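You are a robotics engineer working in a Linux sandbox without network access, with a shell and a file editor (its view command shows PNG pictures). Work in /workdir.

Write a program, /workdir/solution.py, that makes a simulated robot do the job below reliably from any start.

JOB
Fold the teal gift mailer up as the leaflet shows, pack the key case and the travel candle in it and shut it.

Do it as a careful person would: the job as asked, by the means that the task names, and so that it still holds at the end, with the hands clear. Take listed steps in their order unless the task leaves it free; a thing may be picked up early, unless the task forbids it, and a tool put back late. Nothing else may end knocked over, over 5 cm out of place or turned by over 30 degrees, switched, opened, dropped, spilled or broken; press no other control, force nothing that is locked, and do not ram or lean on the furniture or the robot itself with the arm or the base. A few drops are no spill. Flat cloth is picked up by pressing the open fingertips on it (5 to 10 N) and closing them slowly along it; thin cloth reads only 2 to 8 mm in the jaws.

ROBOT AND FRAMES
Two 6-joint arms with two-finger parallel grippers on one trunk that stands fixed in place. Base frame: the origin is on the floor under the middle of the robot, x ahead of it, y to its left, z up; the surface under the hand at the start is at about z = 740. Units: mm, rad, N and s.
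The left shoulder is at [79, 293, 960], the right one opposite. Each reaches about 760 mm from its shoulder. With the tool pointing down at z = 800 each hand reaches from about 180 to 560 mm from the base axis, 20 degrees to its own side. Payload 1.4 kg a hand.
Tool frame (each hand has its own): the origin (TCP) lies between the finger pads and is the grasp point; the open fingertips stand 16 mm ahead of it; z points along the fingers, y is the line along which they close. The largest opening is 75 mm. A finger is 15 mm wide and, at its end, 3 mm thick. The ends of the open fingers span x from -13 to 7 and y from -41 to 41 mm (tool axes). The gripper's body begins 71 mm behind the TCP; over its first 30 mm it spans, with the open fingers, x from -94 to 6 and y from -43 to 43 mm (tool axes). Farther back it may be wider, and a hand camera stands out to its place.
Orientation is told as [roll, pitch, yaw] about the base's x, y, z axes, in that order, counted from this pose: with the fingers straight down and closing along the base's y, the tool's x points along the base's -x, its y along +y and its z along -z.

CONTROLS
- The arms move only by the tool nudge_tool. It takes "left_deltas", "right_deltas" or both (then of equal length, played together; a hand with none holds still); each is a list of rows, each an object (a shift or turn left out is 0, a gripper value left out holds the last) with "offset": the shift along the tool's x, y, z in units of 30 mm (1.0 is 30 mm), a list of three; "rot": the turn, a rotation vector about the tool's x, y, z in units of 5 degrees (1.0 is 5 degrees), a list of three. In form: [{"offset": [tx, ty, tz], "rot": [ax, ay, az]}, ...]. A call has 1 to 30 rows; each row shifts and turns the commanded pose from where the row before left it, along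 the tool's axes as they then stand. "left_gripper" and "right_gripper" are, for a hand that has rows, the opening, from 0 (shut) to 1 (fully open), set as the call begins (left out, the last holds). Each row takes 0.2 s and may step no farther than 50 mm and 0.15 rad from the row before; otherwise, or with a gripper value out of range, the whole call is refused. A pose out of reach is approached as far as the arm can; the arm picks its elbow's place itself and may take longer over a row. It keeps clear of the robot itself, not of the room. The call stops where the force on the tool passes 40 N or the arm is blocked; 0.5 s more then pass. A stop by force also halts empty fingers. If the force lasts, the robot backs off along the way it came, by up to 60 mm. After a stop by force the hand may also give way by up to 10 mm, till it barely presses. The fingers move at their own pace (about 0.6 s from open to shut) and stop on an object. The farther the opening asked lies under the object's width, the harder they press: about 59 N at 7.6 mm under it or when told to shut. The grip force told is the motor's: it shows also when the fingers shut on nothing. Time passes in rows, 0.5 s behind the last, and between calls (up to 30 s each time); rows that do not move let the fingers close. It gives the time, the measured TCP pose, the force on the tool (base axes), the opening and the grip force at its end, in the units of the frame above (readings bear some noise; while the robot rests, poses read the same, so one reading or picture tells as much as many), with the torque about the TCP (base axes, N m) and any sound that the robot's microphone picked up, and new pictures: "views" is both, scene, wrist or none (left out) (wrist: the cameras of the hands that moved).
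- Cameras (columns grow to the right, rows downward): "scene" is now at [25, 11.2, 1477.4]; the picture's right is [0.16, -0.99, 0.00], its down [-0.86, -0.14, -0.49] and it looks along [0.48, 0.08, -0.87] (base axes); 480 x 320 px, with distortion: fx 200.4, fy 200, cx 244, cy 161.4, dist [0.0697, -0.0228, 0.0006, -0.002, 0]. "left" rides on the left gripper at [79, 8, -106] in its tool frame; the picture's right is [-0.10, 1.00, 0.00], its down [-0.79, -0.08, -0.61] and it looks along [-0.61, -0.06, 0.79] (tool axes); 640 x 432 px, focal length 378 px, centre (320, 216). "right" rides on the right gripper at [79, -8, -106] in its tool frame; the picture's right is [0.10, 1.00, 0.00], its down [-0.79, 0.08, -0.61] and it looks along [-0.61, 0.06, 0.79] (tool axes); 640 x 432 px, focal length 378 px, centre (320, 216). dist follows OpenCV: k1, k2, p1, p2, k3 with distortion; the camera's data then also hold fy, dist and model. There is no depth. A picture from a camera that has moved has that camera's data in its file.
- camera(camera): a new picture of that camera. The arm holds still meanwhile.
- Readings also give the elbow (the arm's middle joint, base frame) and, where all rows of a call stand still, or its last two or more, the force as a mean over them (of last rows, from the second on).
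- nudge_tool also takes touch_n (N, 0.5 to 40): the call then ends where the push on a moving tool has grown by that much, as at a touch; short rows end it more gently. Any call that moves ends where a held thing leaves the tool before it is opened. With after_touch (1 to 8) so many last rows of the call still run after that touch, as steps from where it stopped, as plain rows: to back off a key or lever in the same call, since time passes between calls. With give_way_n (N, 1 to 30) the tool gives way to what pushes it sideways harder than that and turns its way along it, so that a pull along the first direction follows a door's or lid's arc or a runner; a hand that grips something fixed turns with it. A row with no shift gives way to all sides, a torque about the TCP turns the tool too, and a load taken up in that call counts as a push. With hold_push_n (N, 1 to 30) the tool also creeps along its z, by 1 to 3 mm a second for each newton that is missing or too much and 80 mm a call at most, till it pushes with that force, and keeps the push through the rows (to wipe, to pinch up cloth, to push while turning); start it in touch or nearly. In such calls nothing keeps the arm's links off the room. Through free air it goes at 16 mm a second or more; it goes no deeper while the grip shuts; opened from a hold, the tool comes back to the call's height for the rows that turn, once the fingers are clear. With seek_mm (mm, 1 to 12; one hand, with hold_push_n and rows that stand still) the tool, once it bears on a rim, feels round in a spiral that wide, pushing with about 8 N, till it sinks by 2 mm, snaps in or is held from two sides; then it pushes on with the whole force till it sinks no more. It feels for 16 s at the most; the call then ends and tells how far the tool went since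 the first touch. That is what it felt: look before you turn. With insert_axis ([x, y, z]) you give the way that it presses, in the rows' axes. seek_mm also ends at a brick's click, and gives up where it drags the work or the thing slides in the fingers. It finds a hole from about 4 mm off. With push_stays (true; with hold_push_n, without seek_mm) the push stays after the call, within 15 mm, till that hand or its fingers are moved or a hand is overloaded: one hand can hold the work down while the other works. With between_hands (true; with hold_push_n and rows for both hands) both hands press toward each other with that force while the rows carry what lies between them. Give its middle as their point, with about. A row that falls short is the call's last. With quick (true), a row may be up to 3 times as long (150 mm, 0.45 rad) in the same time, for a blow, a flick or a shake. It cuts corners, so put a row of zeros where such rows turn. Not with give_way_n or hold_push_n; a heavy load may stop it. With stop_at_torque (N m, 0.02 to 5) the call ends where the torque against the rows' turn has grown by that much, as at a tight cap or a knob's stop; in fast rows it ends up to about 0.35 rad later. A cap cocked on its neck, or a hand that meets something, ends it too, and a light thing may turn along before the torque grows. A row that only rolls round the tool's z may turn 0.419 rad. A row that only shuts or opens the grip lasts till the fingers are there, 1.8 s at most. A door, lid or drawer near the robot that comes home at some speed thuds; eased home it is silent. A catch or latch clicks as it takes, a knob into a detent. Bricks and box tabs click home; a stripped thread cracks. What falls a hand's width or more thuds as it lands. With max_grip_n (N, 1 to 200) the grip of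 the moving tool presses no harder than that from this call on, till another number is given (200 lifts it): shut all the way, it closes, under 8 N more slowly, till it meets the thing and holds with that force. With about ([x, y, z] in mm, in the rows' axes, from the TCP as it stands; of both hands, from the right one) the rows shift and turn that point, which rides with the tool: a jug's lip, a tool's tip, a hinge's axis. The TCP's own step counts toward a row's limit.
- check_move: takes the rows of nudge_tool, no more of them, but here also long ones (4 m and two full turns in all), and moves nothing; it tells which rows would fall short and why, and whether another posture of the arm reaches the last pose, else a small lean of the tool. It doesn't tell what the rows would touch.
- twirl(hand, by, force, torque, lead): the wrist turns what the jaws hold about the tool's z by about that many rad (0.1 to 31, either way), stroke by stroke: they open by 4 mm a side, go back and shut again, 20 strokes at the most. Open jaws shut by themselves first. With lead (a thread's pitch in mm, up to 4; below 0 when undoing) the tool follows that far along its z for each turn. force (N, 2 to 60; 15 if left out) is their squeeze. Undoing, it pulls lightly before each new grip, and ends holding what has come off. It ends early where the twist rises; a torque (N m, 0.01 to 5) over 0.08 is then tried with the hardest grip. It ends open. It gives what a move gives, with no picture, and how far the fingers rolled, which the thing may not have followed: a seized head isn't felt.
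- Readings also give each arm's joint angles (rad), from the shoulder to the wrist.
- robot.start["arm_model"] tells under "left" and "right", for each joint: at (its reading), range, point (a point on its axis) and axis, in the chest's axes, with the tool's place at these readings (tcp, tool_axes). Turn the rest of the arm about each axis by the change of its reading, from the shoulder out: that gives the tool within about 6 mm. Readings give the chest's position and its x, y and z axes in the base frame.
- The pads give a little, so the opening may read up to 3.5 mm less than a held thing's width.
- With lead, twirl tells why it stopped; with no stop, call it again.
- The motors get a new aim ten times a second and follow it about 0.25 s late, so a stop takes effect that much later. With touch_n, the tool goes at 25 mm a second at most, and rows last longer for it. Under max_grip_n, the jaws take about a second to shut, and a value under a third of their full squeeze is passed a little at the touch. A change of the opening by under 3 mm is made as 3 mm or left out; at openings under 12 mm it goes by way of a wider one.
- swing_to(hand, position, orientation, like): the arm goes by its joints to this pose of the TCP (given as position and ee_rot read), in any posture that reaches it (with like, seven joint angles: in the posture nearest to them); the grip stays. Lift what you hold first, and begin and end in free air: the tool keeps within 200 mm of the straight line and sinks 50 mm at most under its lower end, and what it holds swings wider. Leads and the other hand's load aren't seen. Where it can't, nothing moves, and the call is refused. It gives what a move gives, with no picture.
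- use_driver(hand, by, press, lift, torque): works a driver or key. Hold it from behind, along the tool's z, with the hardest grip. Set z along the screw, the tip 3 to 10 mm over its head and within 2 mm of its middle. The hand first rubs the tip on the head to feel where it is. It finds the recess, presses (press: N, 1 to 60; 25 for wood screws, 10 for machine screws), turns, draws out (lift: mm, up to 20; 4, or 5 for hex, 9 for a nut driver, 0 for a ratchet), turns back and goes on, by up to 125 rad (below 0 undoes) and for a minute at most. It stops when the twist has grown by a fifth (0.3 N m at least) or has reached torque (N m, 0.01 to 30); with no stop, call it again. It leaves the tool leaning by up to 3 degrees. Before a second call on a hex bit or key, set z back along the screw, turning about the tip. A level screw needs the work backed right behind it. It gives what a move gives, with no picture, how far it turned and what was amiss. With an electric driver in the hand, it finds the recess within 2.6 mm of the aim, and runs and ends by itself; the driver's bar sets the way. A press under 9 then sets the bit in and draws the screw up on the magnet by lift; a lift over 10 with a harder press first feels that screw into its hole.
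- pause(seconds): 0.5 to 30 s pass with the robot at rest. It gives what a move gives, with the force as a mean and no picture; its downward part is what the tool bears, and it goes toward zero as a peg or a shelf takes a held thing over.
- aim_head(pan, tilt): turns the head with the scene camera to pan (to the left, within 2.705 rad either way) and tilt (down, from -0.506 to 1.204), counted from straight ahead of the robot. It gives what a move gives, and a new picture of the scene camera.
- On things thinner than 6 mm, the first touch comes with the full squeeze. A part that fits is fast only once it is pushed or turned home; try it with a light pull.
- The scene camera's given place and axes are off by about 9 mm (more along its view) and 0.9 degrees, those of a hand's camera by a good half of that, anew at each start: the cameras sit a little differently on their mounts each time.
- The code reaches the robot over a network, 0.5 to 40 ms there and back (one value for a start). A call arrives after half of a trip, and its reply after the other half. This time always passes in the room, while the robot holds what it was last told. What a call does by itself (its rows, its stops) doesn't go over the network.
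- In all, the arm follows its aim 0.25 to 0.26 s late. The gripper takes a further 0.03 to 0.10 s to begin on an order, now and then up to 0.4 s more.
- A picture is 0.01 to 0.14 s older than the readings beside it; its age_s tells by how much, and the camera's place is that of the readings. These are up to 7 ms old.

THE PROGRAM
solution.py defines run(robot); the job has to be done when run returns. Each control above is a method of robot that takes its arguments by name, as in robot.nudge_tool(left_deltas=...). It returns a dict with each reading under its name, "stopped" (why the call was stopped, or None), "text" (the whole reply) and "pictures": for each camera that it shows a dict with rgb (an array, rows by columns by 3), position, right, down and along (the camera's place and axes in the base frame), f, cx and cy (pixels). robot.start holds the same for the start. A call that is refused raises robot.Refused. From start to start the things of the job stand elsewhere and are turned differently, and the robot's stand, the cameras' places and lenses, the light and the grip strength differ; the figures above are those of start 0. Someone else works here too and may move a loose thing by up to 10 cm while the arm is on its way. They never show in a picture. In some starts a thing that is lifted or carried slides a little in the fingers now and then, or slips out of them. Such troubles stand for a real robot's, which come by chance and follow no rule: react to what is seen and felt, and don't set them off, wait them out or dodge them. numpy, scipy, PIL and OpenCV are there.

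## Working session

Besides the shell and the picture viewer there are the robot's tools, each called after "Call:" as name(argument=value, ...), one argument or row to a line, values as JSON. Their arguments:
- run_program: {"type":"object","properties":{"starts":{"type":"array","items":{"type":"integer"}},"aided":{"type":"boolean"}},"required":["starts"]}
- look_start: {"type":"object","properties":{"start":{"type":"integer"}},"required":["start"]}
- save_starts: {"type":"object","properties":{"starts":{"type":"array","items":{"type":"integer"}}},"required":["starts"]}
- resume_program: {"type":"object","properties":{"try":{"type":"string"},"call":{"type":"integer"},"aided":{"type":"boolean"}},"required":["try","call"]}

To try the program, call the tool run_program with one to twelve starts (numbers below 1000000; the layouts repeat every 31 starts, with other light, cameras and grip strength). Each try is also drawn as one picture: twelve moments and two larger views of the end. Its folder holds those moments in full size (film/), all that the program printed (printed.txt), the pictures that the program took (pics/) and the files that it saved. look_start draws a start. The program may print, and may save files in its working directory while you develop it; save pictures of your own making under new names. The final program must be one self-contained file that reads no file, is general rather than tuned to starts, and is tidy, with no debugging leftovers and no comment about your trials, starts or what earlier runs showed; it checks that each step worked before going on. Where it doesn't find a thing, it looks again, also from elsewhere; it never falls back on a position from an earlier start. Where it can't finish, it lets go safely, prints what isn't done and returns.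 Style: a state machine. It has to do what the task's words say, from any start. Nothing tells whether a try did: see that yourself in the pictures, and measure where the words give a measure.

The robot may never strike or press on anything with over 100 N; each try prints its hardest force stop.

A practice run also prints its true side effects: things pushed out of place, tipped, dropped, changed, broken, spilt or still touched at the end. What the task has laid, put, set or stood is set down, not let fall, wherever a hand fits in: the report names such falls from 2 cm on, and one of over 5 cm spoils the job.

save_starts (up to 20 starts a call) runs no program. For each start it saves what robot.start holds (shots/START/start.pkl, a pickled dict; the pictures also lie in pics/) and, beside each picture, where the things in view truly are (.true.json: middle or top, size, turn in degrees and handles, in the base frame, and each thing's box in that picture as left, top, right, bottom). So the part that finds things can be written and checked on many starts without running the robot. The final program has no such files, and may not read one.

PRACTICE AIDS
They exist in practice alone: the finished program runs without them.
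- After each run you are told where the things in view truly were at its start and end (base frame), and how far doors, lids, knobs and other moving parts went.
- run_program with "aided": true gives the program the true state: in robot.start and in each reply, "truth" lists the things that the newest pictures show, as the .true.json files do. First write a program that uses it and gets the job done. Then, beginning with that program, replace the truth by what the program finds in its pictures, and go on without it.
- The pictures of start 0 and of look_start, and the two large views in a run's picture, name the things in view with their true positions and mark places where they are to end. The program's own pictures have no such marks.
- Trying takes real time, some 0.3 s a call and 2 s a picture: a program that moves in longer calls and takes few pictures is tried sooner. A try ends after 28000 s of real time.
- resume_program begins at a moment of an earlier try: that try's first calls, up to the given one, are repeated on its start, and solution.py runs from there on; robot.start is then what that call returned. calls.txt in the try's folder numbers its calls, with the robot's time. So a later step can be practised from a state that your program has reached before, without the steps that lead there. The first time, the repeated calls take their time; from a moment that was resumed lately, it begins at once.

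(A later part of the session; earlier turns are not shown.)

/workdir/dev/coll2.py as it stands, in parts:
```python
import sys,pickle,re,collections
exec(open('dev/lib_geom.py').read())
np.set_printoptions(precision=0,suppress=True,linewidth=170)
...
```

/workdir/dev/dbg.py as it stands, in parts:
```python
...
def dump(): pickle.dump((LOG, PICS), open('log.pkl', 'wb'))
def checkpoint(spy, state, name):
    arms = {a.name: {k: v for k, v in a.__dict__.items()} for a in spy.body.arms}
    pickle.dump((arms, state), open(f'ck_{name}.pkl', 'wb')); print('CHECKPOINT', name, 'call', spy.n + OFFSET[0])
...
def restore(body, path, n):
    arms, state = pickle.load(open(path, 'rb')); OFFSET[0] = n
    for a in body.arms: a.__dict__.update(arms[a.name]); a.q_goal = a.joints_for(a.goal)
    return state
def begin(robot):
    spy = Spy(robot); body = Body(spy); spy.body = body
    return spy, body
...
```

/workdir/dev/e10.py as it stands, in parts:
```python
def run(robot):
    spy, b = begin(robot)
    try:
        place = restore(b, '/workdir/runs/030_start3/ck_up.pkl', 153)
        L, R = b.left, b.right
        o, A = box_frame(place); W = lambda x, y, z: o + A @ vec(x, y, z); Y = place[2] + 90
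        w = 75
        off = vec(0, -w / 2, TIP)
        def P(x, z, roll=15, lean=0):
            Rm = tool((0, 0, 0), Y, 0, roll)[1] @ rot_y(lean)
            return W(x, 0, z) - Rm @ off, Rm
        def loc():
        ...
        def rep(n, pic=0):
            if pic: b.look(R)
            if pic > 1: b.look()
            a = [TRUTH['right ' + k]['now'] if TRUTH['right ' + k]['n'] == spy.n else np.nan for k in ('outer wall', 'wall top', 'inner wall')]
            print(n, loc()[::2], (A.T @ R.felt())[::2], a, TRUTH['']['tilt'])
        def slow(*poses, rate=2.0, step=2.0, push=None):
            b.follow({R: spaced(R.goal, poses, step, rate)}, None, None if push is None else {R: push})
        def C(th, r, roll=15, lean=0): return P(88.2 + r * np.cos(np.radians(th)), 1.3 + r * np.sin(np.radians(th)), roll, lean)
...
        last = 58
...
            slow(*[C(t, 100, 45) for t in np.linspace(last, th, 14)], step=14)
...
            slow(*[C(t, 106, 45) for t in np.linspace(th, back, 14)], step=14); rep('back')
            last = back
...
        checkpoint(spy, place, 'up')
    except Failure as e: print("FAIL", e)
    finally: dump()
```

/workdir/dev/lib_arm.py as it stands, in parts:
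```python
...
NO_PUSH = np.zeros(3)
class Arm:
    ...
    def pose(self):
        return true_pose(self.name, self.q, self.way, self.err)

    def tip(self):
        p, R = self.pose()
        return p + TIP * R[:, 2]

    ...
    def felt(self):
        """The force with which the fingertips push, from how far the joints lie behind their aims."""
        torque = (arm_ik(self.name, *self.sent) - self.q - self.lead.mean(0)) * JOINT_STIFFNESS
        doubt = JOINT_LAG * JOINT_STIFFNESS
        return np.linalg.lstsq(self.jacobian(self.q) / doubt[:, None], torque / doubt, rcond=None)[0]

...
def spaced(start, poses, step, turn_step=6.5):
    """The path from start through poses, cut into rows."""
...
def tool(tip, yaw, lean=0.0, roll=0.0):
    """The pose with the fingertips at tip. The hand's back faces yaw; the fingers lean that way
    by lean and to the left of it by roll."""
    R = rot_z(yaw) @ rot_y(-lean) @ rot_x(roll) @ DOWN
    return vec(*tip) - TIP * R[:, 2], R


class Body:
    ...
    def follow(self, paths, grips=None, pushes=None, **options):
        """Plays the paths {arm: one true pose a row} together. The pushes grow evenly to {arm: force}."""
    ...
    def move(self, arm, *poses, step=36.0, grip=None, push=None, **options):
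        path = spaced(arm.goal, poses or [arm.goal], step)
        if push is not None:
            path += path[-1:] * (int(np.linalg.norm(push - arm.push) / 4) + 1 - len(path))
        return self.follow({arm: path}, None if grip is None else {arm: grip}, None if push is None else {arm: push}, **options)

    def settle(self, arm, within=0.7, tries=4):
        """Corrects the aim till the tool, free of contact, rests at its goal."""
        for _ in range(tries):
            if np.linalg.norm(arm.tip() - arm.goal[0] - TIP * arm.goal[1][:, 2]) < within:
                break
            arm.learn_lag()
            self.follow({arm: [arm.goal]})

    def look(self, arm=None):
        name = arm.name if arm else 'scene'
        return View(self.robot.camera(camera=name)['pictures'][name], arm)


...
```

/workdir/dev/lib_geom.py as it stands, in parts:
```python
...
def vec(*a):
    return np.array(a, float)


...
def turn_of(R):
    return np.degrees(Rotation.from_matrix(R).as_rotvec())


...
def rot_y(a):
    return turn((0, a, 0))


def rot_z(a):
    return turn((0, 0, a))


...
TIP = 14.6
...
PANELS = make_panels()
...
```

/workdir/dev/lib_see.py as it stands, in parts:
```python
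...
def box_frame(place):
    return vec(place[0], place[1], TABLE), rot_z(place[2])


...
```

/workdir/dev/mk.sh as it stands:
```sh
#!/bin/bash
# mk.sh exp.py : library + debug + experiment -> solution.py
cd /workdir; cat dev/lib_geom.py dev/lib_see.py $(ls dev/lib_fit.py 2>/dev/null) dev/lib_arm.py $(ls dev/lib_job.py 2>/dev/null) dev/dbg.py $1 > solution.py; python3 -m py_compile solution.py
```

Call:
resume_program(
  try="runs/027_start3",
  call=127,
  aided=true,
)

```text
start 3: the program ran to its end; ended at 336 s after 26 calls; force stops 0; side effects: gift is still touched; picture: runs/030_start3/film.png
truly, at the start (base frame, mm): teal gift mailer middle [376.0, -16.0, 741.0], turned -82.0 degrees; key case middle [475.0, 291.0, 748.0], turned -176.0 degrees; teal gift mailer inside top [380.0, -15.0, 743.0], turned -82.0 degrees; travel candle middle [473.0, -322.0, 749.0], turned -135.0 degrees; teal gift mailer left outer wall middle [359.0, 101.0, 741.0], turned to -0.0 degrees (shut 90.0, open 0.0); teal gift mailer left wall top middle [354.0, 133.0, 741.0], turned to -0.0 degrees (shut 90.0, open 0.0); teal gift mailer left front ear middle [282.0, 79.0, 741.0], turned to -0.0 degrees (shut 90.0, open 0.0); teal gift mailer left inner wall middle [349.0, 165.0, 741.0], turned to -0.0 degrees (shut 90.0, open 0.0); teal gift mailer left back ear middle [439.0, 102.0, 741.0], turned to 0.0 degrees (shut 90.0, open 0.0); teal gift mailer front wall middle [296.0, -28.0, 741.0], turned to 0.0 degrees (shut 90.0, open 0.0); teal gift mailer back wall middle [456.0, -4.0, 741.0], turned to -0.0 degrees (shut 90.0, open 0.0); teal gift mailer left lid wing middle [520.0, 105.0, 741.0], turned to 0.0 degrees (shut 90.0, open 0.0);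 teal gift mailer lid middle [535.0, 7.0, 741.0], turned to -0.0 degrees (shut 90.0, open 0.0); teal gift mailer right front ear middle [313.0, -134.0, 741.0], turned to -0.0 degrees (shut 90.0, open 0.0); teal gift mailer right outer wall middle [393.0, -133.0, 741.0], turned to -0.0 degrees (shut 90.0, open 0.0); teal gift mailer right back ear middle [470.0, -111.0, 741.0], turned to 0.0 degrees (shut 90.0, open 0.0)
truly, at the end (base frame, mm): teal gift mailer middle [376.0, -16.0, 741.0], turned -82.0 degrees; key case middle [475.0, 291.0, 748.0], turned -176.0 degrees; teal gift mailer inside top [380.0, -16.0, 743.0], turned -82.0 degrees; travel candle middle [473.0, -322.0, 749.0], turned -135.0 degrees; teal gift mailer left outer wall middle [359.0, 101.0, 741.0], turned to 0.0 degrees (shut 90.0, open 0.0); teal gift mailer right inner wall middle [392.0, -124.0, 834.0], turned to 1.5 degrees (shut 90.0, open 0.0); teal gift mailer left wall top middle [354.0, 133.0, 741.0], turned to -0.0 degrees (shut 90.0, open 0.0); teal gift mailer left front ear middle [282.0, 78.0, 742.0], turned to 0.0 degrees (shut 90.0, open 0.0); teal gift mailer left back ear middle [439.0, 102.0, 741.0], turned to 0.0 degrees (shut 90.0, open 0.0); teal gift mailer right wall top middle [391.0, -118.0, 802.0], turned to 1.5 degrees (shut 90.0, open 0.0); teal gift mailer front wall middle [296.0, -28.0, 742.0], turned to 0.0 degrees (shut 90.0, open 0.0); teal gift mailer back wall middle [456.0, -4.0, 741.0], turned to 0.0 degrees (shut 90.0, open 0.0); teal gift mailer left inner wall middle [349.0, 165.0, 741.0], turned to 0.0 degrees (shut 90.0, open 0.0); teal gift mailer right outer wall middle [390.0, -110.0, 770.0], turned to 76.2 degrees (shut 90.0, open 0.0); teal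 gift mailer left lid wing middle [520.0, 105.0, 741.0], turned to 0.0 degrees (shut 90.0, open 0.0); teal gift mailer right front ear middle [313.0, -134.0, 742.0], turned to -0.0 degrees (shut 90.0, open 0.0)
truly, parts that move: teal gift mailer left outer wall turns from 90 (shut) to 0 (open) degrees: -0 at the start, -0 to -0 on the way, 0 at the end; teal gift mailer left wall top turns from 90 (shut) to 0 (open) degrees: -0 at the start, -0 to -0 on the way, -0 at the end; teal gift mailer left front ear turns from 90 (shut) to 0 (open) degrees: -0 at the start, -0 to -0 on the way, 0 at the end; teal gift mailer left inner wall turns from 90 (shut) to 0 (open) degrees: -0 at the start, -0 to -0 on the way, 0 at the end; teal gift mailer left back ear turns from 90 (shut) to 0 (open) degrees: 0 at the start, 0 to 0 on the way, 0 at the end; teal gift mailer front wall turns from 90 (shut) to 0 (open) degrees: 0 at the start, 0 to 0 on the way, 0 at the end; teal gift mailer back wall turns from 90 (shut) to 0 (open) degrees: -0 at the start, -0 to -0 on the way, 0 at the end; teal gift mailer left lid wing turns from 90 (shut) to 0 (open) degrees: 0 at the start, 0 to 0 on the way, 0 at the end
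78 [114.   98.3] [-2.6 -1.2] [72.1, 6.2, 5.3] 0
back [187.   46.1] [-0.8 -1.1] [33.1, 1.4, 1.4] 0
94 [ 84.6 102. ] [-2.1 -1.6] [90.5, 4.3, 3.4] 0
back [177.4  62.9] [-0.7 -0.9] [42.6, 1.4, 1.4] 0
94 [ 84.7 102.2] [-2.4 -2.2] [91.6, 3.3, 2.5] 0
back [176.2  62.5] [-0.3 -0.8] [51.7, 1.4, 1.4] 0
114 [52.2 91.7] [-3.3 -2.5] [111.0, 3.4, 2.6] 0
back [166.8  76.4] [-1.3 -1. ] [56.1, 1.4, 1.4] 0
128 [29.5 82.6] [-2.7 -2.6] [125.2, 3.2, 2.5] 0
back [156.3  85. ] [-0.7 -0.1] [62.5, 1.4, 1.4] 0
128 [30.4 83.2] [-3.1 -2.9] [125.9, 2.8, 2.0] 0
back [155.7  85.8] [-0.4  0.4] [73.6, 1.5, 1.5] 0
140 [13.8 69.5] [-3.2 -3.1] [137.5, 2.6, 1.9] 0
back [147.2  91.9] [-0.7  0.2] [76.2, 1.5, 1.5] 0
wait30 [147.2  91.9] [-0.7  0.2] [76.2, 1.5, 1.5] 0
free [161.6 117.5] [0.1 0.5] [76.2, 1.5, 1.5] 0
CHECKPOINT up call 153
```

```bash
cd /workdir
python3 - <<'E'
s=open('dev/e10.py').read()
i=s.index("        b.move(L, push=NO_PUSH)"); j=s.index("        checkpoint(")
s=s[:i]+'''        b.look(); import time
        last = 58
        for th, back, hold in ((138, 62, 1), (138, 66, 1), (138, 70, 2), (138, 74, 4)):
            slow(*[C(t, 100, 45) for t in np.linspace(last, th, 14)], step=14)
            t0 = time.time()
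            for k in range(hold): spy.pause(seconds=30)
            rep((th, hold, time.time() - t0))
            slow(*[C(t, 106, 45) for t in np.linspace(th, back, 14)], step=14); rep('back')
            last = back
        for k in range(3): spy.pause(seconds=30); rep('wait30')
'''+s[j:]
s=s.replace("027_start3/ck_up.pkl', 127","030_start3/ck_up.pkl', 153")
open('dev/e10.py','w').write(s)
E
dev/mk.sh dev/e10.py
```

```text
(no output)
```

Call:
resume_program(
  try="runs/030_start3",
  call=153,
  aided=true,
)

```text
start 3: the program ran to its end; ended at 698 s after 20 calls; force stops 0; side effects: gift is still touched; picture: runs/031_start3/film.png
truly, at the start (base frame, mm): teal gift mailer middle [376.0, -16.0, 741.0], turned -82.0 degrees; key case middle [475.0, 291.0, 748.0], turned -176.0 degrees; teal gift mailer inside top [380.0, -15.0, 743.0], turned -82.0 degrees; travel candle middle [473.0, -322.0, 749.0], turned -135.0 degrees; teal gift mailer left outer wall middle [359.0, 101.0, 741.0], turned to -0.0 degrees (shut 90.0, open 0.0); teal gift mailer left wall top middle [354.0, 133.0, 741.0], turned to -0.0 degrees (shut 90.0, open 0.0); teal gift mailer left front ear middle [282.0, 79.0, 741.0], turned to -0.0 degrees (shut 90.0, open 0.0); teal gift mailer left inner wall middle [349.0, 165.0, 741.0], turned to -0.0 degrees (shut 90.0, open 0.0); teal gift mailer left back ear middle [439.0, 102.0, 741.0], turned to 0.0 degrees (shut 90.0, open 0.0); teal gift mailer front wall middle [296.0, -28.0, 741.0], turned to 0.0 degrees (shut 90.0, open 0.0); teal gift mailer back wall middle [456.0, -4.0, 741.0], turned to -0.0 degrees (shut 90.0, open 0.0); teal gift mailer left lid wing middle [520.0, 105.0, 741.0], turned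 to 0.0 degrees (shut 90.0, open 0.0); teal gift mailer lid middle [535.0, 7.0, 741.0], turned to -0.0 degrees (shut 90.0, open 0.0); teal gift mailer right front ear middle [313.0, -134.0, 741.0], turned to -0.0 degrees (shut 90.0, open 0.0); teal gift mailer right outer wall middle [393.0, -133.0, 741.0], turned to -0.0 degrees (shut 90.0, open 0.0); teal gift mailer right back ear middle [470.0, -111.0, 741.0], turned to 0.0 degrees (shut 90.0, open 0.0)
truly, at the end (base frame, mm): teal gift mailer middle [376.0, -16.0, 741.0], turned -82.0 degrees; key case middle [475.0, 291.0, 748.0], turned -176.0 degrees; teal gift mailer inside top [380.0, -15.0, 743.0], turned -82.0 degrees; travel candle middle [473.0, -322.0, 749.0], turned -135.0 degrees; teal gift mailer right inner wall middle [390.0, -115.0, 835.0], turned to 1.5 degrees (shut 90.0, open 0.0); teal gift mailer left outer wall middle [358.0, 101.0, 741.0], turned to 0.0 degrees (shut 90.0, open 0.0); teal gift mailer right wall top middle [390.0, -112.0, 803.0], turned to 1.4 degrees (shut 90.0, open 0.0); teal gift mailer left wall top middle [354.0, 133.0, 741.0], turned to -0.0 degrees (shut 90.0, open 0.0); teal gift mailer left front ear middle [281.0, 79.0, 741.0], turned to 0.0 degrees (shut 90.0, open 0.0); teal gift mailer left back ear middle [439.0, 102.0, 741.0], turned to 0.0 degrees (shut 90.0, open 0.0); teal gift mailer front wall middle [296.0, -28.0, 741.0], turned to 0.0 degrees (shut 90.0, open 0.0); teal gift mailer back wall middle [456.0, -4.0, 741.0], turned to 0.0 degrees (shut 90.0, open 0.0); teal gift mailer right outer wall middle [389.0, -108.0, 771.0], turned to 81.6 degrees (shut 90.0, open 0.0); teal gift mailer left inner wall middle [349.0, 165.0, 741.0], turned to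 0.0 degrees (shut 90.0, open 0.0); teal gift mailer right back ear middle [470.0, -111.0, 742.0], turned to -0.0 degrees (shut 90.0, open 0.0); teal gift mailer right front ear middle [313.0, -134.0, 742.0], turned to -0.0 degrees (shut 90.0, open 0.0)
truly, parts that move: teal gift mailer left outer wall turns from 90 (shut) to 0 (open) degrees: -0 at the start, -0 to -0 on the way, 0 at the end; teal gift mailer left wall top turns from 90 (shut) to 0 (open) degrees: -0 at the start, -0 to -0 on the way, -0 at the end; teal gift mailer left front ear turns from 90 (shut) to 0 (open) degrees: -0 at the start, -0 to -0 on the way, 0 at the end; teal gift mailer left inner wall turns from 90 (shut) to 0 (open) degrees: -0 at the start, -0 to -0 on the way, 0 at the end; teal gift mailer left back ear turns from 90 (shut) to 0 (open) degrees: 0 at the start, 0 to 0 on the way, 0 at the end; teal gift mailer front wall turns from 90 (shut) to 0 (open) degrees: 0 at the start, 0 to 0 on the way, 0 at the end; teal gift mailer back wall turns from 90 (shut) to 0 (open) degrees: -0 at the start, -0 to -0 on the way, 0 at the end; teal gift mailer left lid wing turns from 90 (shut) to 0 (open) degrees: 0 at the start, 0 to 0 on the way, 0 at the end
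(138, 1, 67.27120447158813) [16.4 71.3] [-2.7 -2.2] [136.9, 2.2, 1.5] 0
back [140.3  95.8] [-0.7  0.2] [80.6, 1.5, 1.5] 0
(138, 1, 59.81916069984436) [15.5 70.5] [-2.5 -2.2] [137.7, 2.0, 1.5] 0
back [133.  99.] [-0.2  0.7] [81.4, 1.5, 1.5] 0
(138, 2, 112.75202131271362) [16.8 71.3] [-3.2 -2.8] [137.5, 1.9, 1.5] 0
back [127.  101.4] [-0.5  0.4] [81.4, 1.5, 1.5] 0
(138, 4, 233.35321187973022) [16.7 72. ] [-3.  -2.3] [137.9, 2.2, 1.5] 0
back [119.9 104. ] [-0.5  0.7] [81.6, 1.5, 1.5] 0
wait30 [119.9 104. ] [-0.5  0.7] [81.6, 1.5, 1.5] 0
wait30 [119.9 104. ] [-0.5  0.7] [81.6, 1.5, 1.5] 0
wait30 [119.9 104. ] [-0.5  0.7] [81.6, 1.4, 1.5] 0
CHECKPOINT up call 173
```

```bash
cd /workdir
for d in runs/00[6-9]* runs/02[6-9]* runs/03*; do echo $d $(stat -c %y $d/solution.py | cut -c12-19) $(stat -c %y $d/calls.txt | cut -c12-19) $(stat -c %y $d/log.pkl 2>/dev/null| cut -c12-19) $(stat -c %y $d/film.png | cut -c12-19) $(ls $d/pics | wc -l) $(tail -1 $d/calls.txt); done; ls -l --time-style=full-iso runs/007_start1/pics runs/007_start29/pics | awk '{print $7,$9}' | sed -n '3,6p;60,64p'; stat -c '%y %n' dev/e[1-4].py
```

```text
runs/006_start11 18:41:00 00:00:00 18:41:37 00:00:00 36 36 34.6 s camera
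runs/007_start1 18:46:19 00:00:00 18:47:41 00:00:00 76 77 79.2 s camera
runs/007_start11 18:46:20 00:00:00 18:47:41 00:00:00 76 77 76.5 s camera
runs/007_start29 18:46:20 00:00:00 18:47:39 00:00:00 76 77 72.8 s camera
runs/007_start3 18:46:20 00:00:00 18:47:40 00:00:00 76 77 74.0 s camera
runs/008_start11 18:52:29 00:00:00 18:53:26 00:00:00 36 32 45.9 s nudge_tool
runs/009_start3 18:55:01 00:00:00 18:57:01 00:00:00 36 82 93.0 s nudge_tool
runs/026_start3 20:03:57 00:00:00 20:05:51 00:00:00 32 107 149.5 s pause
runs/027_start3 20:16:59 00:00:00 20:20:14 00:00:00 8 127 184.0 s camera
runs/028_start3 20:22:02 00:00:00 20:29:05 00:00:00 10 156 324.6 s camera
runs/029_start3 20:30:54 00:00:00 20:40:22 00:00:00 4 174 442.7 s pause
runs/030_start3 20:46:38 00:00:00 20:52:51 00:00:00 4 153 335.6 s nudge_tool
runs/031_start3 20:55:09 00:00:00 21:13:15 00:00:00 2 173 698.3 s pause
00:00:00.000000000 000_left.json
00:00:00.000000000 000_left.png
00:00:00.000000000 000_right.json
00:00:00.000000000 000_right.png
00:00:00.000000000 068_right.png
00:00:00.000000000 071_right.json
00:00:00.000000000 071_right.png
00:00:00.000000000 073_right.json
00:00:00.000000000 073_right.png
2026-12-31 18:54:22.130926492 +0000 dev/e1.py
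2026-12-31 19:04:29.488173440 +0000 dev/e2.py
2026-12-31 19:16:56.195576123 +0000 dev/e3.py
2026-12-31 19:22:49.055809671 +0000 dev/e4.py
```

```bash
cd /workdir
cat > dev/e11.py <<'E'
def run(robot):
    spy, b = begin(robot)
    try:
        place = restore(b, '/workdir/runs/009_start3/ck_cal.pkl', 30)
        L, R = b.left, b.right
        def now():
            t = TRUTH['']; return vec(t['centre'][0], t['centre'][1], t['yaw'])
        b.look()
        def test(at, yaw, N, w=75):
            o, A = box_frame(now()); p = o + A @ vec(*at, 0); y = now()[2] + 90 + yaw
            b.move(L, tool(p + (0, 0, 20), y), grip=w); b.move(L, tool(p + (0, 0, 3), y), step=8); b.move(L, push=vec(0, 0, -N))
            t0, s0 = L.tip(), now(); print('==', at, N, s0)
            b.move(L, tool(p + (20, 25, 3), y), step=4); print('drag', (L.tip() - t0), now() - s0, L.felt())
            b.move(L, tool(p + (0, 0, 3), y), step=4); print('back', (L.tip() - t0), now() - s0)
            b.follow({L: spaced(L.goal, [tool(p + (0, 0, 3), y - 40)], 4, 4)}); print('turn -40', (L.tip() - t0), now() - s0, turn_of(L.pose()[1] @ L.goal[1].T))
            b.follow({L: spaced(L.goal, [tool(p + (0, 0, 3), y)], 4, 4)}); print('back', (L.tip() - t0), now() - s0)
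            b.move(L, tool(p + (0, 0, 15), y), push=NO_PUSH)
        test((0, 0), 0, 8)
        test((0, 80), 0, 4)
        test((-150, 0), -90, 8)
    except Failure as e: print("FAIL", e)
    finally: dump()
E
dev/mk.sh dev/e11.py
```

```text
(no output)
```

Call:
resume_program(
  try="runs/009_start3",
  call=30,
  aided=true,
)

```text
start 3: the program ran to its end; ended at 69 s after 14 calls; force stops 0; side effects: gift back is still touched; picture: runs/032_start3/film.png
truly, at the start (base frame, mm): teal gift mailer middle [376.0, -16.0, 741.0], turned -82.0 degrees; key case middle [475.0, 291.0, 748.0], turned -176.0 degrees; teal gift mailer inside top [380.0, -15.0, 743.0], turned -82.0 degrees; travel candle middle [473.0, -322.0, 749.0], turned -135.0 degrees; teal gift mailer left outer wall middle [359.0, 101.0, 741.0], turned to -0.0 degrees (shut 90.0, open 0.0); teal gift mailer left wall top middle [354.0, 133.0, 741.0], turned to -0.0 degrees (shut 90.0, open 0.0); teal gift mailer left front ear middle [282.0, 79.0, 741.0], turned to -0.0 degrees (shut 90.0, open 0.0); teal gift mailer left inner wall middle [349.0, 165.0, 741.0], turned to -0.0 degrees (shut 90.0, open 0.0); teal gift mailer left back ear middle [439.0, 102.0, 741.0], turned to 0.0 degrees (shut 90.0, open 0.0); teal gift mailer front wall middle [296.0, -28.0, 741.0], turned to 0.0 degrees (shut 90.0, open 0.0); teal gift mailer back wall middle [456.0, -4.0, 741.0], turned to -0.0 degrees (shut 90.0, open 0.0); teal gift mailer left lid wing middle [520.0, 105.0, 741.0], turned to 0.0 degrees (shut 90.0, open 0.0); teal gift mailer lid middle [535.0, 7.0, 741.0], turned to -0.0 degrees (shut 90.0, open 0.0); teal gift mailer right front ear middle [313.0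, -134.0, 741.0], turned to -0.0 degrees (shut 90.0, open 0.0); teal gift mailer right outer wall middle [393.0, -133.0, 741.0], turned to -0.0 degrees (shut 90.0, open 0.0); teal gift mailer right back ear middle [470.0, -111.0, 741.0], turned to 0.0 degrees (shut 90.0, open 0.0)
truly, at the end (base frame, mm): teal gift mailer middle [380.0, -4.0, 742.0], turned -84.0 degrees; key case middle [475.0, 291.0, 748.0], turned -176.0 degrees; teal gift mailer inside top [384.0, -3.0, 743.0], turned -84.0 degrees; travel candle middle [473.0, -322.0, 749.0], turned -135.0 degrees; teal gift mailer back wall middle [461.0, 5.0, 741.0], turned to 0.0 degrees (shut 90.0, open 0.0); teal gift mailer lid middle [540.0, 13.0, 741.0], turned to 0.0 degrees (shut 90.0, open 0.0); teal gift mailer right back ear middle [471.0, -102.0, 742.0], turned to 0.0 degrees (shut 90.0, open 0.0); teal gift mailer left back ear middle [448.0, 112.0, 742.0], turned to 0.0 degrees (shut 90.0, open 0.0); teal gift mailer right lid wing middle [550.0, -85.0, 742.0], turned to 0.0 degrees (shut 90.0, open 0.0); teal gift mailer left lid wing middle [529.0, 111.0, 742.0], turned to 0.0 degrees (shut 90.0, open 0.0); teal gift mailer right outer wall middle [393.0, -121.0, 742.0], turned to 0.0 degrees (shut 90.0, open 0.0); teal gift mailer left outer wall middle [368.0, 114.0, 742.0], turned to 0.0 degrees (shut 90.0, open 0.0); teal gift mailer tuck flap middle [615.0, 21.0, 742.0], turned to -0.0 degrees (shut 90.0, open 0.0); teal gift mailer front wall middle [300.0, -12.0, 742.0], turned to 0.0 degrees (shut 90.0, open 0.0); teal gift mailer right wall top middle [396.0, -154.0, 742.0], turned to 0.0 degrees (shut 90.0, open 0.0); teal gift mailer left wall top middle [364.0, 146.0, 742.0],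 turned to -0.0 degrees (shut 90.0, open 0.0)
truly, parts that move: teal gift mailer left outer wall turns from 90 (shut) to 0 (open) degrees: -0 at the start, -0 to -0 on the way, 0 at the end; teal gift mailer left wall top turns from 90 (shut) to 0 (open) degrees: -0 at the start, -0 to -0 on the way, -0 at the end; teal gift mailer left front ear turns from 90 (shut) to 0 (open) degrees: -0 at the start, -0 to -0 on the way, 0 at the end; teal gift mailer left inner wall turns from 90 (shut) to 0 (open) degrees: -0 at the start, -0 to -0 on the way, -0 at the end; teal gift mailer left back ear turns from 90 (shut) to 0 (open) degrees: 0 at the start, 0 to 0 on the way, 0 at the end; teal gift mailer front wall turns from 90 (shut) to 0 (open) degrees: 0 at the start, 0 to 0 on the way, 0 at the end; teal gift mailer back wall turns from 90 (shut) to 0 (open) degrees: -0 at the start, -0 to -0 on the way, 0 at the end; teal gift mailer left lid wing turns from 90 (shut) to 0 (open) degrees: 0 at the start, 0 to 0 on the way, 0 at the end
== (0, 0) 8 [376. -16. -82.]
drag [10.6 17.9 -0. ] [ 8. 14.  0.] [ 1.5  1.2 -6.6]
back [ 8.8 14.8  1.2] [ 8. 14.  0.]
turn -40 [20.  -1.4  1. ] [-1.  7. -2.] [-0.9 -3.   0.8]
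back [-0.8  5.4  0.5] [-1.  7. -2.]
== (0, 80) 4 [375.  -9. -84.]
drag [13.8 21.1 -0.3] [10. 15.  1.] [ 0.8  0.8 -3.3]
back [6.1 6.9 0.3] [5. 5. 0.]
FAIL the left hand does not reach [455.  -1. 758.]
```

```bash
cd /workdir; cat > dev/lay.py <<'E'
import json,glob,numpy as np,cv2
exec(open('dev/lib_geom.py').read())
ims=[]
for s in range(31):
    T={}
    for f in glob.glob(f'shots/{s}/pics/*.true.json'):
        for t in json.load(open(f))['things']: T[t['name']]=t
    b=T['teal gift mailer'];im=np.full((200,280,3),255,'uint8')
    P=lambda p:np.int32(np.c_[140-np.array(p)[:,1]/5,190-np.array(p)[:,0]/5])
    A=rot_z(b['yaw'])[:2,:2]
    for n,(pa,at,ax,ol) in PANELS.items(): cv2.fillPoly(im,[P(ol@A.T+b['centre'][:2])],(140,140,0) if n!='floor' else (90,90,0))
    out=[s,b['centre'][:2],b['yaw']]
    for n,c in(('key case',(0,0,255)),('travel candle',(0,160,255))):
        if n in T:
            t=T[n];h=np.array(t['size'][:2])/2;cv2.fillPoly(im,[P((h*[[1,1],[1,-1],[-1,-1],[-1,1]])@rot_z(t['yaw'])[:2,:2].T+t['centre'][:2])],c);out.append(t['centre'][:2])
    cv2.circle(im,tuple(P([(390,0)])[0]),46,(128,128,128));cv2.line(im,(0,160),(280,160),(200,200,200));cv2.putText(im,str(s),(3,14),0,.5,0);im[-1]=0;im[:,-1]=0
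    ims.append(im[30:,20:-20]);cv2.putText(ims[-1],str(s),(3,14),0,.5,0)
ims.append(ims[0]*0)
while len(ims)%6: ims.append(ims[0]*0)
cv2.imwrite('v/a.png',np.vstack([np.hstack(ims[i:i+6]) for i in range(0,len(ims),6)]))
E
python3 dev/lay.py
```

```text
(no output)
```

View /workdir/v/a.png

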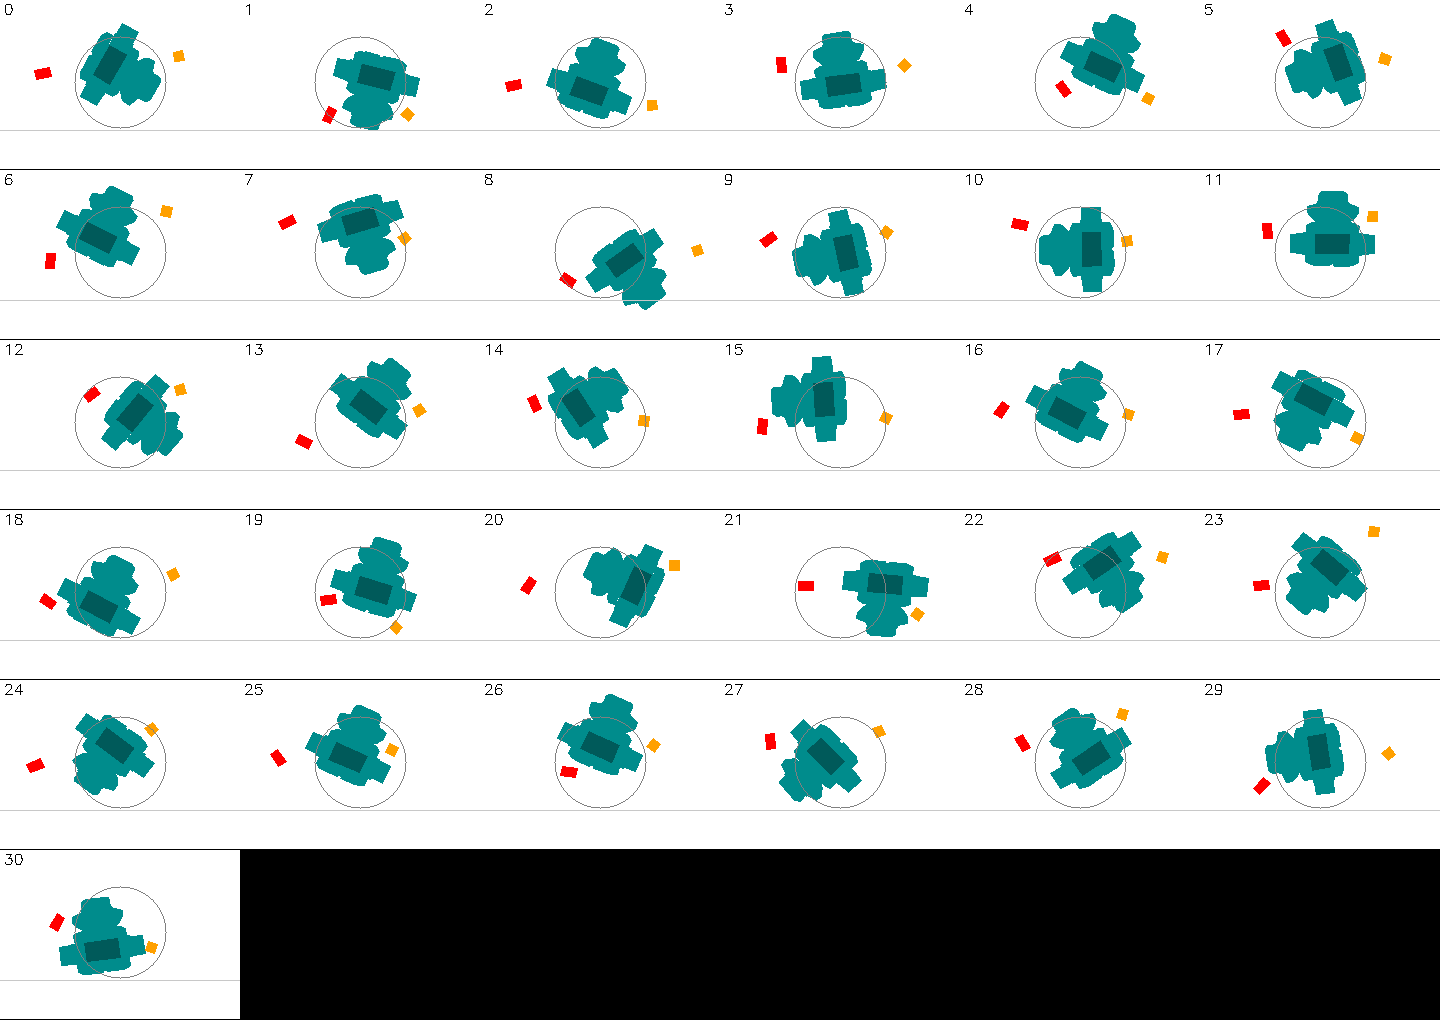

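```bash
cd /workdir
cat > dev/e12.py <<'E'
def run(robot):
    spy, b = begin(robot)
    try:
        place = restore(b, '/workdir/runs/015_start3/ck_side.pkl', 71)
        L, R = b.left, b.right
        o, A = box_frame(place); W = lambda x, y, z: o + A @ vec(x, y, z); Y = place[2] + 90
        w = 40
        c1, c2 = vec(-6.7, -w / 2, TIP), vec(6.5, -w / 2, TIP)
        def P(x, z, roll, lean, yaw):
            Rm = tool((0, 0, 0), Y + yaw, 0, roll)[1] @ rot_y(-lean)
            return W(x, 30, z) - Rm @ c1, Rm
        def rep(n):
            p, Rm = R.pose()
            a = [TRUTH['right ' + k]['now'] for k in ('outer wall', 'wall top', 'inner wall')]
            c = np.radians(np.cumsum(a)); e = vec(88.2 + np.cos(c) @ (59.2, 6.7, 56.3), np.sin(c) @ (59.2, 6.7, 56.3))
            print(n, A.T @ (p + Rm @ c1 - o), (A.T @ (p + Rm @ c2 - o))[::2], (A.T @ R.felt()), a, 'lower edge', e)
        def slow(*poses, rate=2.5, step=2.0, push=None):
            b.follow({R: spaced(R.goal, poses, step, rate)}, None, None if push is None else {R: push})
        b.move(R, P(214, 30, 12, 0, 14), grip=w); b.move(R, P(214, 5, 12, 0, 14), step=10); b.settle(R); b.look(R); b.look()
        b.move(R, P(214, 0.5, 12, 0, 14), step=2, push=vec(0, 0, -2)); rep('down')
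        b.move(R, P(210.4, 0.5, 12, 0, 14), step=1, push=A @ vec(-5, 0, -2)); rep('pushed')
        slow(P(210.2, 7, 12, 0, 14), push=A @ vec(-4.5, 0, 0)); rep('lift')
        slow(P(210, 11, 14, 22, 14)); rep('lean')
        slow(P(209, 14, 30, 22, -8), push=A @ vec(-3.5, 0, 0)); rep('yaw')
        slow(P(203, 16, 40, 10, 0), push=A @ vec(-1.5, 0, 0)); rep('in')
        slow(P(195, 30, 45, 0, 0), push=NO_PUSH); rep('up')
    except Failure as e: print("FAIL", e)
    finally: dump()
E
dev/mk.sh dev/e12.py
```

```text
(no output)
```

Call:
resume_program(
  try="runs/015_start3",
  call=71,
  aided=true,
)

```text
start 3: the program ran to its end; ended at 115 s after 15 calls; force stops 0; side effects: gift is still touched; gift right inner is still touched; picture: runs/033_start3/film.png
truly, at the start (base frame, mm): teal gift mailer middle [376.0, -16.0, 741.0], turned -82.0 degrees; key case middle [475.0, 291.0, 748.0], turned -176.0 degrees; teal gift mailer inside top [380.0, -15.0, 743.0], turned -82.0 degrees; travel candle middle [473.0, -322.0, 749.0], turned -135.0 degrees; teal gift mailer left outer wall middle [359.0, 101.0, 741.0], turned to -0.0 degrees (shut 90.0, open 0.0); teal gift mailer left wall top middle [354.0, 133.0, 741.0], turned to -0.0 degrees (shut 90.0, open 0.0); teal gift mailer left front ear middle [282.0, 79.0, 741.0], turned to -0.0 degrees (shut 90.0, open 0.0); teal gift mailer left inner wall middle [349.0, 165.0, 741.0], turned to -0.0 degrees (shut 90.0, open 0.0); teal gift mailer left back ear middle [439.0, 102.0, 741.0], turned to 0.0 degrees (shut 90.0, open 0.0); teal gift mailer front wall middle [296.0, -28.0, 741.0], turned to 0.0 degrees (shut 90.0, open 0.0); teal gift mailer back wall middle [456.0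, -4.0, 741.0], turned to -0.0 degrees (shut 90.0, open 0.0); teal gift mailer left lid wing middle [520.0, 105.0, 741.0], turned to 0.0 degrees (shut 90.0, open 0.0); teal gift mailer lid middle [535.0, 7.0, 741.0], turned to -0.0 degrees (shut 90.0, open 0.0); teal gift mailer right front ear middle [313.0, -134.0, 741.0], turned to -0.0 degrees (shut 90.0, open 0.0); teal gift mailer right outer wall middle [393.0, -133.0, 741.0], turned to -0.0 degrees (shut 90.0, open 0.0); teal gift mailer right back ear middle [470.0, -111.0, 741.0], turned to 0.0 degrees (shut 90.0, open 0.0)
truly, at the end (base frame, mm): teal gift mailer middle [376.0, -16.0, 741.0], turned -82.0 degrees; key case middle [475.0, 291.0, 748.0], turned -176.0 degrees; teal gift mailer inside top [380.0, -15.0, 743.0], turned -82.0 degrees; travel candle middle [473.0, -322.0, 749.0], turned -135.0 degrees; teal gift mailer right inner wall middle [402.0, -193.0, 766.0], turned to 5.1 degrees (shut 90.0, open 0.0); teal gift mailer right wall top middle [398.0, -164.0, 754.0], turned to 5.8 degrees (shut 90.0, open 0.0); teal gift mailer left outer wall middle [359.0, 101.0, 741.0], turned to 0.0 degrees (shut 90.0, open 0.0); teal gift mailer right outer wall middle [393.0, -132.0, 747.0], turned to 11.2 degrees (shut 90.0, open 0.0); teal gift mailer left front ear middle [281.0, 79.0, 742.0], turned to 0.0 degrees (shut 90.0, open 0.0); teal gift mailer left back ear middle [439.0, 102.0, 741.0], turned to 0.0 degrees (shut 90.0, open 0.0); teal gift mailer left wall top middle [354.0, 134.0, 742.0], turned to -0.0 degrees (shut 90.0, open 0.0); teal gift mailer front wall middle [296.0, -27.0, 742.0], turned to 0.0 degrees (shut 90.0, open 0.0); teal gift mailer back wall middle [456.0, -4.0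, 741.0], turned to 0.0 degrees (shut 90.0, open 0.0); teal gift mailer right back ear middle [470.0, -110.0, 742.0], turned to 0.0 degrees (shut 90.0, open 0.0); teal gift mailer left inner wall middle [349.0, 165.0, 742.0], turned to -0.0 degrees (shut 90.0, open 0.0); teal gift mailer right front ear middle [313.0, -133.0, 742.0], turned to 0.0 degrees (shut 90.0, open 0.0)
truly, parts that move: teal gift mailer left outer wall turns from 90 (shut) to 0 (open) degrees: -0 at the start, -0 to -0 on the way, 0 at the end; teal gift mailer left wall top turns from 90 (shut) to 0 (open) degrees: -0 at the start, -0 to -0 on the way, -0 at the end; teal gift mailer left front ear turns from 90 (shut) to 0 (open) degrees: -0 at the start, -0 to -0 on the way, 0 at the end; teal gift mailer left inner wall turns from 90 (shut) to 0 (open) degrees: -0 at the start, -0 to -0 on the way, -0 at the end; teal gift mailer left back ear turns from 90 (shut) to 0 (open) degrees: 0 at the start, 0 to 0 on the way, 0 at the end; teal gift mailer front wall turns from 90 (shut) to 0 (open) degrees: 0 at the start, 0 to 0 on the way, 0 at the end; teal gift mailer back wall turns from 90 (shut) to 0 (open) degrees: -0 at the start, -0 to -0 on the way, 0 at the end; teal gift mailer left lid wing turns from 90 (shut) to 0 (open) degrees: 0 at the start, 0 to 0 on the way, 0 at the end
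down [214.1  30.1   1.3] [217.3   1.2] [-0.4 -0.6 -4.5] [0.1, -0.1, 0.0] lower edge [210.4   0.1]
pushed [209.6  29.4   1.4] [212.7   1.3] [-5.2 -0.7 -5.1] [0.1, -0.1, 0.0] lower edge [210.4   0.1]
lift [209.5  29.    3. ] [212.7   3. ] [-3.7 -0.3  2.2] [0.5, -0.1, 0.0] lower edge [210.4   1. ]
lean [208.3  28.4   9.3] [210.2   4.5] [-3.5 -0.7  5. ] [2.4, 1.4, 1.1] lower edge [210.1   7.7]
yaw [210.9  28.   10.8] [206.9   6.5] [-2.4 -0.8  4.5] [3.1, 1.8, 1.4] lower edge [209.9  10. ]
in [201.3  29.9  15.2] [199.8  13.4] [ 0.5 -1.2  3. ] [7.7, 4.3, 3.8] lower edge [207.6  24.7]
up [198.6  31.2  26.8] [198.6  26.8] [-0.7 -0.3  1.3] [11.2, 5.8, 5.1] lower edge [204.8  34.6]
```

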